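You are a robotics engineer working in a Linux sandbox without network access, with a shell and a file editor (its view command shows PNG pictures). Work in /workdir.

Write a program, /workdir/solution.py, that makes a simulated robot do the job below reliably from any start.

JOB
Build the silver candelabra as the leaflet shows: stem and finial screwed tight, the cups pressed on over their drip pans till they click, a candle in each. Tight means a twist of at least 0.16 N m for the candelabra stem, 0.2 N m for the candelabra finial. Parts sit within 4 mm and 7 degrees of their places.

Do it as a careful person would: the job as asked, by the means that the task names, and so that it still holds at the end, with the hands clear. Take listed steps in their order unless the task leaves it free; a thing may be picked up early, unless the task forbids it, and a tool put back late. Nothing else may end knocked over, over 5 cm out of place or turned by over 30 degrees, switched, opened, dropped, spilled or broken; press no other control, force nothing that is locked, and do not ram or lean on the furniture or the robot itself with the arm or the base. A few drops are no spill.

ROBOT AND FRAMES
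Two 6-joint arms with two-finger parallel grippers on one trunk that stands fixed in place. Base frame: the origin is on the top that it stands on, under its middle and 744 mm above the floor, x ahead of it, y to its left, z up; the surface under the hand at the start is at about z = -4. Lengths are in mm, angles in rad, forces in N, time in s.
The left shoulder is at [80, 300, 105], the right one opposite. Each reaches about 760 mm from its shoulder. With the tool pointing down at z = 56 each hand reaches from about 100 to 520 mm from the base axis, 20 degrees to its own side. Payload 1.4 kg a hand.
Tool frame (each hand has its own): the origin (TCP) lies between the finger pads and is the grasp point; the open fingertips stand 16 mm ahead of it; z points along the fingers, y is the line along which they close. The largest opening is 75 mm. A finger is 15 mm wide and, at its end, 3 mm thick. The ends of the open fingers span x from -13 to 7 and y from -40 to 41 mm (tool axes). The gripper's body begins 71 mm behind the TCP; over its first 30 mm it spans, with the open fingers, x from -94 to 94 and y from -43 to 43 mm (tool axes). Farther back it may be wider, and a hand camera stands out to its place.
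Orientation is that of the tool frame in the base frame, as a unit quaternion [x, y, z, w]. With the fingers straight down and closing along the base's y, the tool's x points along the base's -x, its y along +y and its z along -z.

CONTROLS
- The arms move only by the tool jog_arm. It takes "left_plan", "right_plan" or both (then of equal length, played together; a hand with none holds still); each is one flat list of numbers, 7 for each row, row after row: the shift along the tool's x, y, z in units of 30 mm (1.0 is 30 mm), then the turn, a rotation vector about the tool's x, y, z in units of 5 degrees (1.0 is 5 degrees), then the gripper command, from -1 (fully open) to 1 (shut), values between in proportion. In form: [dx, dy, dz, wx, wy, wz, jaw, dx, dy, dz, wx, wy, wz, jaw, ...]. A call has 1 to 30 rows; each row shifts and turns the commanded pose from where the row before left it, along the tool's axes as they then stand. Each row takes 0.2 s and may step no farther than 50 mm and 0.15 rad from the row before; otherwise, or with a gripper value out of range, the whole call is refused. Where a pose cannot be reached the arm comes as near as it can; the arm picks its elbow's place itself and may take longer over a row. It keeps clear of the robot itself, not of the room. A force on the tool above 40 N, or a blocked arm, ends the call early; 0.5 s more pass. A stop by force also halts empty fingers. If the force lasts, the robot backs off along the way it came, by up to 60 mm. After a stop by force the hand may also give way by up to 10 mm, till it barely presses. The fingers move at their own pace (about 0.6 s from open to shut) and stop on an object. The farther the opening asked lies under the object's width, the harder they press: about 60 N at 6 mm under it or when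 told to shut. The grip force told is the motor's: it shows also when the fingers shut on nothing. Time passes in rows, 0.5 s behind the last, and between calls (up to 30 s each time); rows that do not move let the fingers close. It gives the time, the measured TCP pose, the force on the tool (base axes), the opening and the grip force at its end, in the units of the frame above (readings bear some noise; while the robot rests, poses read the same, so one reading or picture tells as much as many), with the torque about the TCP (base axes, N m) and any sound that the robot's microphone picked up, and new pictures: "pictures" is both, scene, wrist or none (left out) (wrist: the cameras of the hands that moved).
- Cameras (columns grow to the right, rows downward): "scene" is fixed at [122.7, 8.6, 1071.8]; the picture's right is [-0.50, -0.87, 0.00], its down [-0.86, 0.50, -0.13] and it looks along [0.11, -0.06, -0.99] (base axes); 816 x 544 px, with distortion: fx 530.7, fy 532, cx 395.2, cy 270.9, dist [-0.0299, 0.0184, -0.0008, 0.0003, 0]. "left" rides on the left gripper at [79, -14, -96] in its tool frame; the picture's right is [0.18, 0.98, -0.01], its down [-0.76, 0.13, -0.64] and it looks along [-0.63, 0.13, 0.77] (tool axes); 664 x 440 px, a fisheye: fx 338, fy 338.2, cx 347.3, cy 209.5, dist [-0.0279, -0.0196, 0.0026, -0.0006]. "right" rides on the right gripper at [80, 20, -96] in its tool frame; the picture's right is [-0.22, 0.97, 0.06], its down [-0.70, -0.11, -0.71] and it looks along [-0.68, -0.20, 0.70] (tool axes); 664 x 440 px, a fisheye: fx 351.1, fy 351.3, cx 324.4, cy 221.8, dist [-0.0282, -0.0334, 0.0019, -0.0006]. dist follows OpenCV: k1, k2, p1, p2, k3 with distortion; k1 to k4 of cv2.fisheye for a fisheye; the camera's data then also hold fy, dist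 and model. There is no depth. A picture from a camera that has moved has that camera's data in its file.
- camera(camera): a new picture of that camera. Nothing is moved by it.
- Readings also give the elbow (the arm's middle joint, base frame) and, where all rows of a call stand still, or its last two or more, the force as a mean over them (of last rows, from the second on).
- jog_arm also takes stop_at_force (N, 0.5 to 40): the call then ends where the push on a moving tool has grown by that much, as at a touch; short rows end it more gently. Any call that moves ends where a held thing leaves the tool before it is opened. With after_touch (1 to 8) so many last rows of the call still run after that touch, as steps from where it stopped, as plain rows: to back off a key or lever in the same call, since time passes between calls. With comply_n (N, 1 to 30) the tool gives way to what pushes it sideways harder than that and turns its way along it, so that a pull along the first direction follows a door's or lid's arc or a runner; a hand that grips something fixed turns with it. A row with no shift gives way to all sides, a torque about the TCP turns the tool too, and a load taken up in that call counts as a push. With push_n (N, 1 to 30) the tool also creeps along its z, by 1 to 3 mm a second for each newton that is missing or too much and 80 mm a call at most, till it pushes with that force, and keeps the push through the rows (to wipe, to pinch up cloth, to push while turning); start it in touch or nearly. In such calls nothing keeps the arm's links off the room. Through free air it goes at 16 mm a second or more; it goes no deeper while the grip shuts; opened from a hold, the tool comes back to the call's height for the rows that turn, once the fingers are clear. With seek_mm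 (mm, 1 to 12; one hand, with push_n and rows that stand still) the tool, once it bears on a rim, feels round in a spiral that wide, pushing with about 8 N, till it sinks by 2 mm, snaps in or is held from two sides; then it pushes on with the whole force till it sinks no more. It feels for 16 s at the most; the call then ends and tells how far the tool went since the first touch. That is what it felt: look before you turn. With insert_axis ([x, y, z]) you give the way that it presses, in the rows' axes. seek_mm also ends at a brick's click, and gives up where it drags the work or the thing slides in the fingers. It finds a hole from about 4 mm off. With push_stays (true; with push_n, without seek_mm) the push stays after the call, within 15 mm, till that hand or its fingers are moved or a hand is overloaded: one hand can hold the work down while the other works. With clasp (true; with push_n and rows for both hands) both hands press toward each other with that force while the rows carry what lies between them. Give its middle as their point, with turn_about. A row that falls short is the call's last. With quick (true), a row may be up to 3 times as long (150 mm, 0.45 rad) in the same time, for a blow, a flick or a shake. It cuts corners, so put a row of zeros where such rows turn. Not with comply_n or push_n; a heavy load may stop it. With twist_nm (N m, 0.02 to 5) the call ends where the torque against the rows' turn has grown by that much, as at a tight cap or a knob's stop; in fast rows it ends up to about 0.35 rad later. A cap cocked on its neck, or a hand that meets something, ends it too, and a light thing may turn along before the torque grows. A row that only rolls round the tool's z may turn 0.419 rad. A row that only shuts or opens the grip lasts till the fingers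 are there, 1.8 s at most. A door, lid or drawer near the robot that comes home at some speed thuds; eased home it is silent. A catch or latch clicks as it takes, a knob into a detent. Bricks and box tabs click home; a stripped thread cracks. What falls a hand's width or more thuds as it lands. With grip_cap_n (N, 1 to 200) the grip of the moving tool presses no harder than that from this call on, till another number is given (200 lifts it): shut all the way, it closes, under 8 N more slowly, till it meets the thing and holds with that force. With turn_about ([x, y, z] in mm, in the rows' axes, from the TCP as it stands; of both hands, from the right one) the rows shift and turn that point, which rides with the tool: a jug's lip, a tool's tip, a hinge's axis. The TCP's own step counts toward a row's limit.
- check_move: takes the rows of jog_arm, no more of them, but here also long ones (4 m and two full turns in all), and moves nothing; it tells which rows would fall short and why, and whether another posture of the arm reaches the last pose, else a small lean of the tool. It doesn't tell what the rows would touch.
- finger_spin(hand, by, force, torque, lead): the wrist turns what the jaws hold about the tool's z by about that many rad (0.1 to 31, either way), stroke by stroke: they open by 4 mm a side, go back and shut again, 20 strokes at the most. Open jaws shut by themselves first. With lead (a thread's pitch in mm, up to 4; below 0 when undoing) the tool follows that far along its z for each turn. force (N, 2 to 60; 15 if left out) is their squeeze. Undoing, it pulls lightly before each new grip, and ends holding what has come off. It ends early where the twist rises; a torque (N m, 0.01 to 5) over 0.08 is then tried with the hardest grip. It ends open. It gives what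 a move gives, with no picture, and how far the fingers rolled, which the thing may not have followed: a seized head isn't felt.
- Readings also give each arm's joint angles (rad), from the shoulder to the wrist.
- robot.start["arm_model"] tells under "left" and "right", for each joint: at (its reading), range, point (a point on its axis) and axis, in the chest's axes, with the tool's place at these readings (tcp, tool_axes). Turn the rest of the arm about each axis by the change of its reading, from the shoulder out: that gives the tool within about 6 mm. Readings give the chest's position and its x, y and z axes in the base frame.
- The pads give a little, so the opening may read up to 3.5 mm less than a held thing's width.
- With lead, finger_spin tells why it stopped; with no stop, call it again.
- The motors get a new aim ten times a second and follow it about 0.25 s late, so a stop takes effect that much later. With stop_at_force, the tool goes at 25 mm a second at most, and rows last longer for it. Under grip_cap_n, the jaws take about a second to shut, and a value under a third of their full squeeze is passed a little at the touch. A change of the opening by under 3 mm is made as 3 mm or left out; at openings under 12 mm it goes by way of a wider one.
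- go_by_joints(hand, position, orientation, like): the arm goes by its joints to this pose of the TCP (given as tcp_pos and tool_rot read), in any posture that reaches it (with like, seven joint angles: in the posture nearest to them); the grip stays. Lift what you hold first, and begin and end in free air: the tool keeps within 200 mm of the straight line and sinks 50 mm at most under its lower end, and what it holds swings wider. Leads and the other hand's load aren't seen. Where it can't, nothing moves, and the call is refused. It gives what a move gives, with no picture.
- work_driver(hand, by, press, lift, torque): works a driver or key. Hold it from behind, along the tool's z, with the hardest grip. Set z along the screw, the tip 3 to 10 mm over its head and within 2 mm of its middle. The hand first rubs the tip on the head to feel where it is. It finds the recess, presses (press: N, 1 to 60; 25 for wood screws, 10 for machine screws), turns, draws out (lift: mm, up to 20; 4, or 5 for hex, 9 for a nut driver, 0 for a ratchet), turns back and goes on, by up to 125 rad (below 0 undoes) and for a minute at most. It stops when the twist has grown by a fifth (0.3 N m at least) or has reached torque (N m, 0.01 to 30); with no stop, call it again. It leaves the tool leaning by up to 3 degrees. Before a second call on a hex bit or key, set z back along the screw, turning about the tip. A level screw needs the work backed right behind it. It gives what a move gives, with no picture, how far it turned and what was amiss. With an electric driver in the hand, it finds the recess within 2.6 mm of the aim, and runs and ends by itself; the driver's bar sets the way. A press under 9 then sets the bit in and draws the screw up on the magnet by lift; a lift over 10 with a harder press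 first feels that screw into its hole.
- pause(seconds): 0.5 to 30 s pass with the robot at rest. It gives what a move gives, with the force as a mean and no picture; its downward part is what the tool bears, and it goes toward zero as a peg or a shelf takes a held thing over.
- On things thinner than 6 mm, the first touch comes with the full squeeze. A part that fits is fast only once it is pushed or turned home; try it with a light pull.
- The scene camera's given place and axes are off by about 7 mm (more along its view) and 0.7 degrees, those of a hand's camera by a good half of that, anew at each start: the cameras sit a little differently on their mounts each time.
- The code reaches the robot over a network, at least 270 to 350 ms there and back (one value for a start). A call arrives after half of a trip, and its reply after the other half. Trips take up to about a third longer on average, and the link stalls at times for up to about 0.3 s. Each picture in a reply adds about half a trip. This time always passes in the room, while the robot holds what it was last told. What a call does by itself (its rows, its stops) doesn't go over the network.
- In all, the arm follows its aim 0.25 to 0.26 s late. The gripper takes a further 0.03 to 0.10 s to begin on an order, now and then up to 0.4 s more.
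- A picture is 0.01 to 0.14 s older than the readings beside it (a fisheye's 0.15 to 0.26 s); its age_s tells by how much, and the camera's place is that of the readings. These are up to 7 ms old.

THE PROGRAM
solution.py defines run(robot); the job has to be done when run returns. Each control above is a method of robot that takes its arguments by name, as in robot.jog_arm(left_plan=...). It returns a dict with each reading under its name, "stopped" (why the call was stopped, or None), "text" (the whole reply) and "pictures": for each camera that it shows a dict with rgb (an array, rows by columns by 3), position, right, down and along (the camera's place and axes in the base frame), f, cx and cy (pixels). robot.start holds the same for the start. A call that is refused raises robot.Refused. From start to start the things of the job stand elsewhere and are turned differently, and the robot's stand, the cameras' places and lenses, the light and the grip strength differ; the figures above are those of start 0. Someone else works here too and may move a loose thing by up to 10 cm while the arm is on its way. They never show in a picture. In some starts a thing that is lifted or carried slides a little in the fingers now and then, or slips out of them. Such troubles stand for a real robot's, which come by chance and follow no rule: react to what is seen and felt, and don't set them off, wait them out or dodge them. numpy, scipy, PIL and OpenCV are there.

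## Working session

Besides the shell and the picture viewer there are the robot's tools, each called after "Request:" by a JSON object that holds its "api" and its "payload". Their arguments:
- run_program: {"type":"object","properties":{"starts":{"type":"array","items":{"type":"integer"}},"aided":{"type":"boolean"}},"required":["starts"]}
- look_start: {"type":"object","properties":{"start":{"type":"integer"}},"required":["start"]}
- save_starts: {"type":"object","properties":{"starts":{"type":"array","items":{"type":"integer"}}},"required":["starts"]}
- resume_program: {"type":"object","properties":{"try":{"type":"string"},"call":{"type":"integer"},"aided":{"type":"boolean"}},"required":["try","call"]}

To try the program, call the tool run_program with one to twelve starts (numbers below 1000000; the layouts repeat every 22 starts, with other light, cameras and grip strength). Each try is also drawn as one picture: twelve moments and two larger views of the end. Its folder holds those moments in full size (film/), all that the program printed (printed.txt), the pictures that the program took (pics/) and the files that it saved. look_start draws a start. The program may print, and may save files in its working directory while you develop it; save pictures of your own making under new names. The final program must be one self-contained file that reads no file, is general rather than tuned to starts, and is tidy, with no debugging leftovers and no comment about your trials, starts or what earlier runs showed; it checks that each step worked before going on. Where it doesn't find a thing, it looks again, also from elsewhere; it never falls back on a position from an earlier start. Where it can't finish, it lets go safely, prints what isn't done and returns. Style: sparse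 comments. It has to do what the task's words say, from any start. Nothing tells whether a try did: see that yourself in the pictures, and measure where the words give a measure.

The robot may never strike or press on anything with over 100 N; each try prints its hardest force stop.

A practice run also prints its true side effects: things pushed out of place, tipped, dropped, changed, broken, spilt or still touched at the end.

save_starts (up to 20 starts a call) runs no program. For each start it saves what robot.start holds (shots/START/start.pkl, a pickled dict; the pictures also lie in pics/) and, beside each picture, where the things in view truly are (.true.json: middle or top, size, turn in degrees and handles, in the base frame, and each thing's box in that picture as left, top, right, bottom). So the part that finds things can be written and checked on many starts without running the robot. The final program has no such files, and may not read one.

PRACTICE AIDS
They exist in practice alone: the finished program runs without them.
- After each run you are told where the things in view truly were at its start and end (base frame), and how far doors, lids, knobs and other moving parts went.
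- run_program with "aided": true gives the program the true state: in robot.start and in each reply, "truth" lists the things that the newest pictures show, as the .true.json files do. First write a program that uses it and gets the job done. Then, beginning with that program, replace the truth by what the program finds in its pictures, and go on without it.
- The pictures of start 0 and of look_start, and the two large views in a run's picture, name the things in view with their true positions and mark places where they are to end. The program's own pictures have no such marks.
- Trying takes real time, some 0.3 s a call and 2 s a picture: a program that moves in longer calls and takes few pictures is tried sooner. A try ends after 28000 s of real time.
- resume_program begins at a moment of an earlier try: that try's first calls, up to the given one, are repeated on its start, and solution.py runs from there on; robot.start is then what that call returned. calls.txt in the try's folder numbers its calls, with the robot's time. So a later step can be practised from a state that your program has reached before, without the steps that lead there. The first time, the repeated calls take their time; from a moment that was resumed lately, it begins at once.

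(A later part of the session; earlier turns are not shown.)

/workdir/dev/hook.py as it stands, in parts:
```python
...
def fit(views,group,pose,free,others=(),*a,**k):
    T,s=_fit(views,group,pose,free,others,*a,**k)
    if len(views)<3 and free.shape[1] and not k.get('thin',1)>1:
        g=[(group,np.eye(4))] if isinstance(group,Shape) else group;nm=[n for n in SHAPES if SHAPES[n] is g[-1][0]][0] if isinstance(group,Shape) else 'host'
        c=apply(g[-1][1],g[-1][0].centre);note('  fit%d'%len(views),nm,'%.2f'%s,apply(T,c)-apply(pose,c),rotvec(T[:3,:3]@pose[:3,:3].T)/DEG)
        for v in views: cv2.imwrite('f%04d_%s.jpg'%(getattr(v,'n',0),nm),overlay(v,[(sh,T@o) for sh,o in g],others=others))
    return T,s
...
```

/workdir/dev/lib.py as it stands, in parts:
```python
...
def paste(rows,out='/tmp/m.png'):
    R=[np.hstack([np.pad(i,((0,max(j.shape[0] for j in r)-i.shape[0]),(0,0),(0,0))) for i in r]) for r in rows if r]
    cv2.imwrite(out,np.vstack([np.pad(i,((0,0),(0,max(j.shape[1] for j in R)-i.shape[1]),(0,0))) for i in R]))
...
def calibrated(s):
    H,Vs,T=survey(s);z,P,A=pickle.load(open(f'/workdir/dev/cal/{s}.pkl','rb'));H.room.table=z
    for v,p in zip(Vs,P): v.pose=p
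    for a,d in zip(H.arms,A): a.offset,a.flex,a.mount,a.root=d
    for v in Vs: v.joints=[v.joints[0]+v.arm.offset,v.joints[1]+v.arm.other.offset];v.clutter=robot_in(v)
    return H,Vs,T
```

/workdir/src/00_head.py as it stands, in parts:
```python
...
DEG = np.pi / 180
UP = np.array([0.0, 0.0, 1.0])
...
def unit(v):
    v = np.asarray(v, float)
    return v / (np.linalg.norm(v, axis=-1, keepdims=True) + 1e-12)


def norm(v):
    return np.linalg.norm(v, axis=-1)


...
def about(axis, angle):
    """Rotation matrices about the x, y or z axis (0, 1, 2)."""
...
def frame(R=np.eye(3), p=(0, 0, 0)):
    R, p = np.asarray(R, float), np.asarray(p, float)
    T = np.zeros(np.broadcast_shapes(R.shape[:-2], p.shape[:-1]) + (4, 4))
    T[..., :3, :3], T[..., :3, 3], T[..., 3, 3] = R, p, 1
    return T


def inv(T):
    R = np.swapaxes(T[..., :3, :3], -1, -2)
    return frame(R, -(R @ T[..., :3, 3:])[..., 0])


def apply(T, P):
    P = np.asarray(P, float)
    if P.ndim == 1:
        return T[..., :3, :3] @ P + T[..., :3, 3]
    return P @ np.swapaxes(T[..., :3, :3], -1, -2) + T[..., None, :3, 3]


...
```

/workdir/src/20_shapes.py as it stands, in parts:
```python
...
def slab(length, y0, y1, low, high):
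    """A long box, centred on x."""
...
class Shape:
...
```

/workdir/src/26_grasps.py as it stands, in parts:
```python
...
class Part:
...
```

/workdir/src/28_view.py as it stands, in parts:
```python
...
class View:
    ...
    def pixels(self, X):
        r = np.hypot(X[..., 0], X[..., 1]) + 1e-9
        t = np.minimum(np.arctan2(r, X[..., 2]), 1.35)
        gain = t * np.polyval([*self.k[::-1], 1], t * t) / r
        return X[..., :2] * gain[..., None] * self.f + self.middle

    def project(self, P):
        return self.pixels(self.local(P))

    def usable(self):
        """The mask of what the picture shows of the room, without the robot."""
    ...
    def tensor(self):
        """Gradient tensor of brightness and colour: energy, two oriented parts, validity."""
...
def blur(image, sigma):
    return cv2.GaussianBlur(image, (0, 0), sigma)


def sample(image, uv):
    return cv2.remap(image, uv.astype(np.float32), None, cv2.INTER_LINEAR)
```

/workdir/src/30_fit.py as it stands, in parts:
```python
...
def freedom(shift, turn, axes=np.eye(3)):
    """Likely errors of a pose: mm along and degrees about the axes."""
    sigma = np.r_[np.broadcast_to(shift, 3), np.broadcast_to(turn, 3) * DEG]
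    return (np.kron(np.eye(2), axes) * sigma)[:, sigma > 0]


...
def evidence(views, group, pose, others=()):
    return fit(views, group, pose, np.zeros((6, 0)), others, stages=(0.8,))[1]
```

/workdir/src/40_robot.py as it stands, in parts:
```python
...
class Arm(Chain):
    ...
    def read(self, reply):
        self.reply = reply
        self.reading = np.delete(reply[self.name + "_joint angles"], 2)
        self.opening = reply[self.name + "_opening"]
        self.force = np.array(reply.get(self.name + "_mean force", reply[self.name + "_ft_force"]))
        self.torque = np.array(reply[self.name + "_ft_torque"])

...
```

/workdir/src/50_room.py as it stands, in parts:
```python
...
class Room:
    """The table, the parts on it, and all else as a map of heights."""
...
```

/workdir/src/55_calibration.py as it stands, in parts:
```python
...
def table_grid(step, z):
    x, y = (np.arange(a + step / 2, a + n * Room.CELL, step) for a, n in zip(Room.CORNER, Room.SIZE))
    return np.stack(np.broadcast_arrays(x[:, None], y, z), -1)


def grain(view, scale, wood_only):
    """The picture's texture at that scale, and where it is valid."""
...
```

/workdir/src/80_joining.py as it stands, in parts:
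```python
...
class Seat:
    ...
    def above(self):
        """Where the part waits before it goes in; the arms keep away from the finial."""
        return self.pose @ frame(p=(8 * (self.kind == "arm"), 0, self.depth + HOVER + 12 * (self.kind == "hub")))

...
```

View /tmp/m.png

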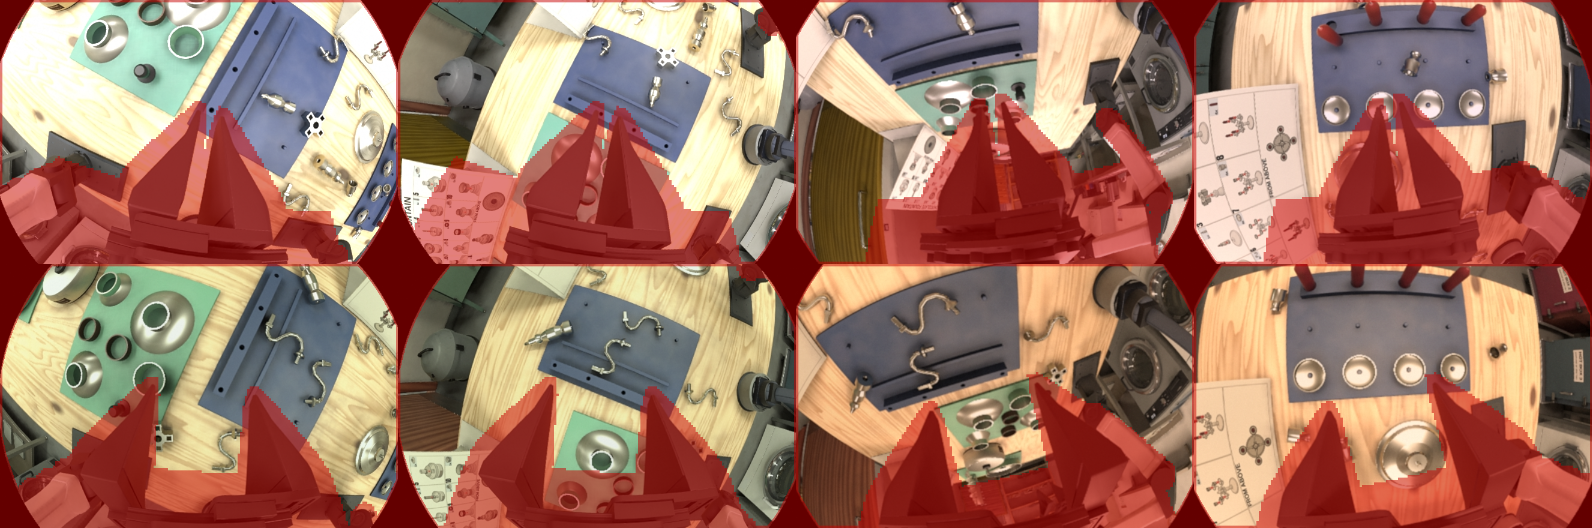

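```bash
cd /workdir && export OMP_NUM_THREADS=1 && cat > src/56_ground.py <<'E'


# ---------------------------------------------------------------- telling things from the ground

STEP = 2
TONE_LOW, TONE_BIN, TONE_BINS = np.array([2.2, -0.9, -1.1]), np.array([0.06, 0.012, 0.016]), (60, 140, 130)


def tones(view):
    """Log brightness, red over green and blue over green, with the hand's grey as neutral."""
    L = np.log(blur(view.rgb.astype(np.float32), 0.7) + 10)
    return np.dstack([L[..., 1], L[..., 0] - L[..., 1], L[..., 2] - L[..., 1]]) - view.arm.cast


def tone_bins(values):
    return np.ravel_multi_index(np.moveaxis(((values - TONE_LOW) / TONE_BIN).astype(int), -1, 0), TONE_BINS, "clip")


def from_above(view, P):
    """Where the points lie in the picture, and how well it shows them from above."""
    uv, rays = view.project(P), view.eye - P
    return uv, sample(view.usable(), uv) * np.maximum(unit(rays)[..., 2], 0) ** 2 * np.minimum(300 / norm(rays), 1.5)


def flatten(view, image, z):
    """The image as a map of the level z, and its weight."""
    uv, weight = from_above(view, table_grid(Room.CELL, z))
    fine = cv2.resize(np.dstack([uv, cv2.erode(weight, None)]).astype(np.float32), None, None, *[Room.CELL / STEP] * 2)
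    return sample(image, fine[..., :2]), fine[..., 2]


def disc(diameter):
    return cv2.getStructuringElement(cv2.MORPH_ELLIPSE, (diameter // STEP | 1,) * 2)


def grown(mask, by):
    return (cv2.dilate if by > 0 else cv2.erode)(mask.astype(np.uint8), disc(2 * abs(by))) > 0


def to_map(P):
    return (P[..., :2] - Room.CORNER) / STEP - 0.5


def from_map(cells):
    return (np.asarray(cells) + 0.5) * STEP + Room.CORNER


def footprint(parts, margin):
    mask = np.zeros([int(n * Room.CELL / STEP) for n in Room.SIZE], np.uint8)
    for part in parts:
        cv2.fillConvexPoly(mask, cv2.convexHull(to_map(apply(part.pose, part.shape.sparse))[:, ::-1].round().astype(np.int32)), 1)
    return grown(mask, margin)


def rectangles(mask, z):
    """Poses and sizes of the large patches of a mask, largest first."""
    labels = ndimage.label(grown(grown(mask, -4), 4))[0]
    areas = np.bincount(labels.ravel())[1:] * STEP ** 2
    for k in np.argsort(-areas)[:(areas > 8000).sum()]:
        middle, size, angle = cv2.minAreaRect(from_map(np.argwhere(labels == k + 1)).astype(np.float32))
        yield frame(about(2, (angle + 90 * (size[0] < size[1])) * DEG), [*middle, z]), sorted(size, reverse=True)


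class Ground:
    """The table, the trays and the mats: where they are and what colours they have."""

    def __init__(self, arms, views, table):
        for arm in arms:
            own = [v for v in views if v.arm is arm]
            palm = own[0].pixels(apply(inv(arm.mount), [[(8, y, z) for y in range(-20, 21, 4) for z in (-66, -76)]]))
            arm.cast += np.median([sample(tones(v), palm)[0] for v in own], axis=(0, 1)) * [0, 1, 1]
        sums = 0
        for view in views:
            _, red, blue = np.moveaxis(tones(view), -1, 0)
            layers = np.dstack([grain(view, 1.2, False)[..., 0], (blue - red > 0.2) & (blue > 0.08),
                                (red < -0.14) & (blue < 0.03)])
            flat, w = flatten(view, layers, table)
            sums += np.dstack([flat, w * flat[..., 0] ** 2, w, np.ones_like(w)]) * w[..., None]
        t, blue, green, tt, ww, w = np.moveaxis(sums, -1, 0)
        # Only the grain of the table itself agrees between the views.
        agreement = blur(t * t - tt, 3) / (blur(w * w - ww, 3) + 0.02)
        pose, size = next(rectangles(grown(grown(agreement > 0.3, 20), -20), table))
        self.table, self.top = table, (np.abs(apply(inv(pose), table_grid(STEP, 0))[..., :2]) < np.array(size) / 2).all(-1)
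        blue, green = blue / (w + 0.05) * self.top, green / (w + 0.05) * self.top
        self.trays = [self.fit_tray(views, pose) for pose, size in rectangles(blue > 0.6, table) if size[0] > 250][:2]
        self.mats = [Part("mat", pose, Shape(slab(size[0], -size[1] / 2, size[1] / 2, 0, 6)))
                     for pose, size in rectangles(green > 0.6, table)]
        self.wood = self.top & (agreement > 0.3) & ~footprint(self.trays + self.mats, 8)
        self.surprise = {arm: self.learn([v for v in views if v.arm is arm], (self.wood, blue > 0.7, green > 0.8))
                         for arm in arms}

    def fit_tray(self, views, pose):
        near = best_views(views, pose[:3, 3], 5)
        pose = fit(near, Shape(slab(324, -114, 114, 0, 8)), pose, freedom([4, 4, 0], [0, 0, 1.5]))[0]
        options = [Part(kind, pose @ frame(about(2, turn))) for kind in ("pan tray", "arm tray") for turn in (0, np.pi)]
        return max(options, key=lambda tray: evidence(near, *tray.body))

    def learn(self, views, masks):
        """A table of how unlike the ground each colour is."""
        counts = np.zeros((len(masks), np.prod(TONE_BINS)), np.float32)
        for view in views:
            flat, w = flatten(view, tones(view), self.table)
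            for count, mask in zip(counts, masks):
                count += np.bincount(tone_bins(flat[grown(mask, -2) & (w > 0.08)]), minlength=len(count))
        surprise = np.ones(counts.shape[1], np.float32)
        for count in counts[counts.sum(1) > 500]:
            density = np.log(ndimage.gaussian_filter(count.reshape(TONE_BINS), 1).ravel() + 1e-6)
            usual = np.average(density, weights=count)
            surprise = np.minimum(surprise, np.clip((usual - density - 1.5) / 3, 0, 1))
        return surprise.astype(np.float32)

    def things(self, view):
        """For each pixel, how much it looks like silver, like a candle, and unlike the ground."""
        values, edges = tones(view), view.tensor()[..., 0]
        red, odd = np.clip((values[..., 1] - 0.35) / 0.25, 0, 1), self.surprise[view.arm][tone_bins(values)]
        return np.dstack([(0.6 * odd + 0.4 * edges / (edges + 4)) * (1 - cv2.dilate(red, None)), red, odd])

    def volume(self, views, levels):
        """What the views agree on, at each height over the table."""
        sums = np.zeros((len(levels), *self.top.shape, 4), np.float32)
        for view in views:
            things = np.dstack([self.things(view), view.usable()])
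            for total, z in zip(sums, levels):
                flat, w = flatten(view, things, self.table + z)
                total += flat * w[..., None]
        return sums[..., :3] / (sums[..., 3:] + 0.05)


def best_views(views, point, count):
    """Views that show the point well and from different sides."""
    merit = np.array([np.sqrt(from_above(v, point + 12 * np.array([[[1, 0, 0], [-1, 1, 0], [-1, -1, 0], UP]]))[1]).mean()
                      / norm(v.eye - point) ** 0.5 for v in views])
    ways, chosen = unit([v.eye - point for v in views]), []
    while len(chosen) < count and merit.max() > 1e-6:
        chosen.append(merit.argmax())
        merit *= np.minimum(1, norm(ways - ways[chosen[-1]]) / 0.5) ** 0.5
    return [views[k] for k in chosen]
E
cat > dev/t6.py <<'E'
exec(open('/workdir/dev/lib.py').read())
R=[]
for s in map(int,sys.argv[1:]):
    H,Vs,T=calibrated(s)
    t=time.time();G=Ground(H.arms,Vs,H.room.table);t1=time.time();F=G.volume(Vs,np.arange(5,40,6));print(t1-t,time.time()-t1,[p.kind for p in G.trays])
    M=F.max(0);im=np.clip(np.dstack([M[...,0],M[...,0],M[...,0]+M[...,1]])*255,0,255).astype(np.uint8);im[~G.top]//=2
    for p in G.trays+G.mats:
        for a in to_map(apply(p.pose,p.shape.skin)).round().astype(int): im[min(a[0],495),min(a[1],855)]=(255,100,0)
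    R.append(im[::-1,::-1])
paste([R[i:i+2] for i in range(0,len(R),2)])
E
python3 dev/t6.py 7 9 15 16
```

```text
3.960906744003296 3.5008926391601562 ['arm tray']
4.569077730178833 3.283165693283081 ['arm tray', 'pan tray']
4.228408098220825 2.8115084171295166 ['arm tray', 'pan tray']
4.177483081817627 3.1354222297668457 ['arm tray', 'pan tray']
```

View /tmp/m.png

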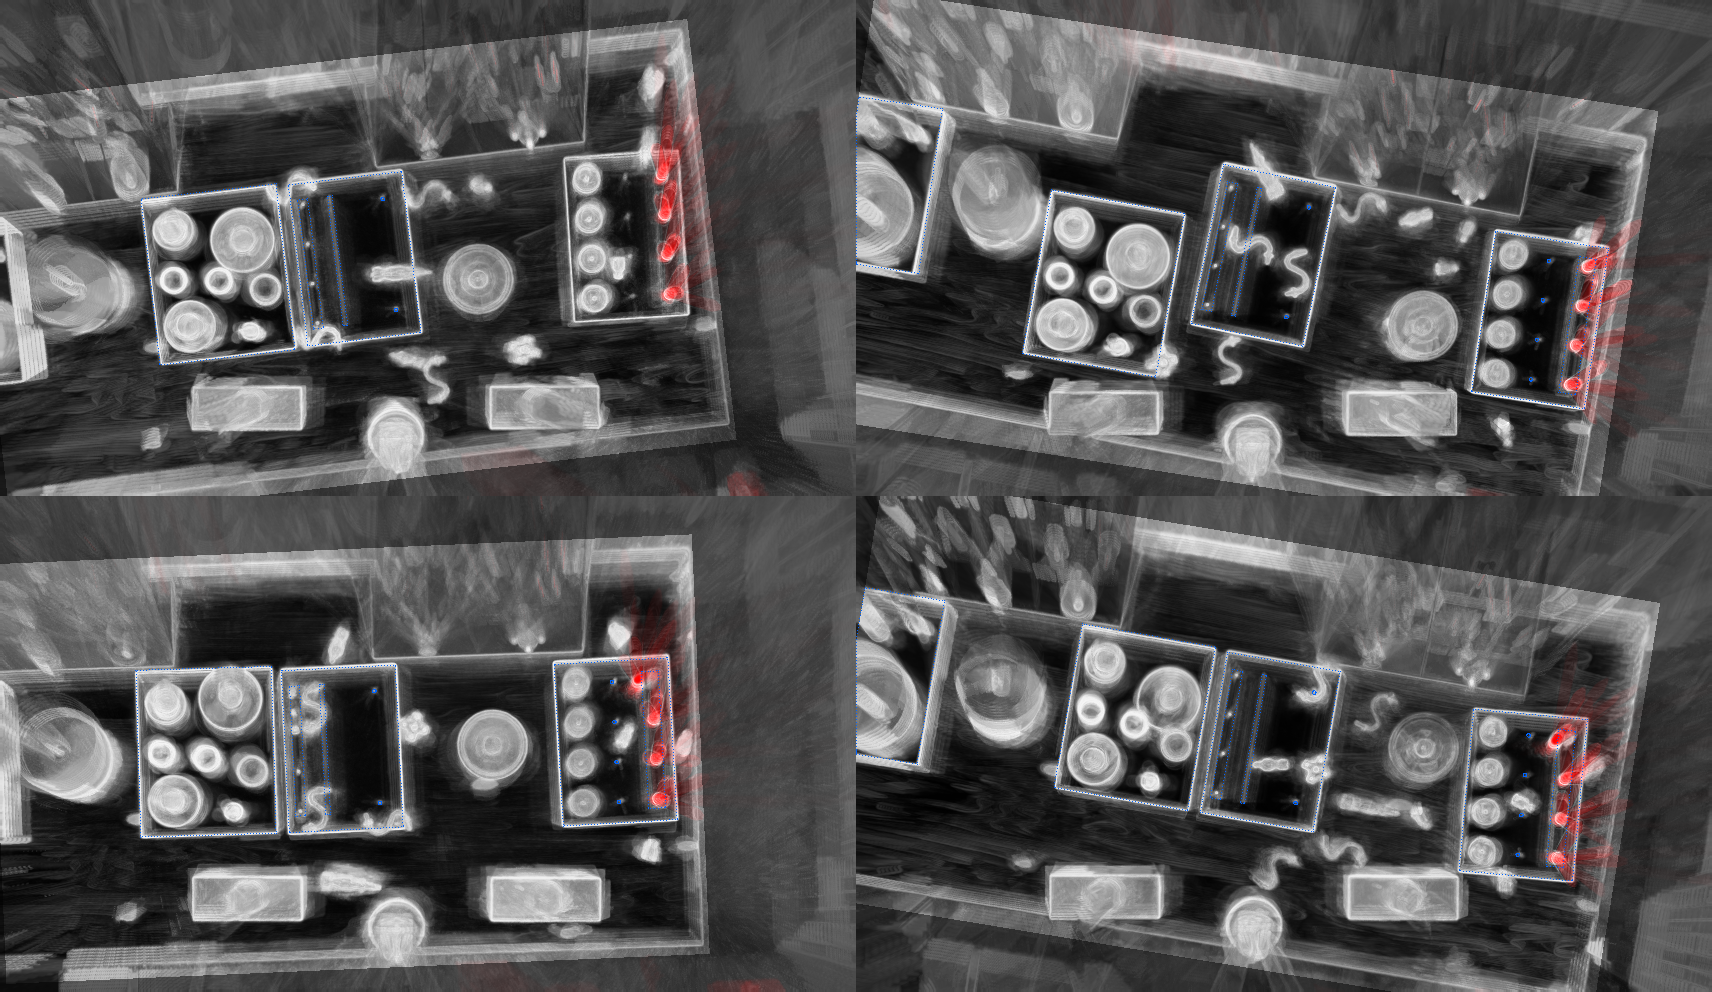

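```bash
cd /workdir && wc -l src/*.py dev/*.py
```

```text
    92 src/00_head.py
    60 src/10_arm.py
   156 src/20_shapes.py
    37 src/25_parts.py
    69 src/26_grasps.py
   107 src/28_view.py
   108 src/30_fit.py
   139 src/40_robot.py
   175 src/50_room.py
   111 src/55_calibration.py
   137 src/56_ground.py
    69 src/70_hands.py
   159 src/80_joining.py
    22 dev/armfit.py
    69 dev/ba.py
    15 dev/ba2.py
    34 dev/base.py
   104 dev/cal.py
    28 dev/cam.py
    46 dev/e1.py
    23 dev/e2.py
    29 dev/e3.py
    40 dev/e4.py
    14 dev/e5.py
     6 dev/e6.py
     8 dev/e7.py
     7 dev/e8.py
    21 dev/e9.py
    14 dev/grid.py
    92 dev/h.py
    69 dev/hook.py
    35 dev/kin.py
    21 dev/kk.py
    18 dev/lag.py
    34 dev/lib.py
    22 dev/mock.py
    10 dev/mont.py
    17 dev/p0.py
    23 dev/ring.py
    39 dev/sfm.py
    28 dev/shapefit.py
    33 dev/sv.py
    26 dev/sv2.py
     6 dev/t1.py
     4 dev/t1s.py
    13 dev/t2.py
    14 dev/t3.py
    11 dev/t4.py
    14 dev/t5.py
    10 dev/t6.py
    16 dev/t7.py
    19 dev/t8.py
    10 dev/t9.py
     9 dev/tr.py
   103 dev/x0.py
     7 dev/x1.py
    10 dev/x2.py
    18 dev/x3.py
    15 dev/x4.py
    11 dev/xd.py
  2656 total
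```

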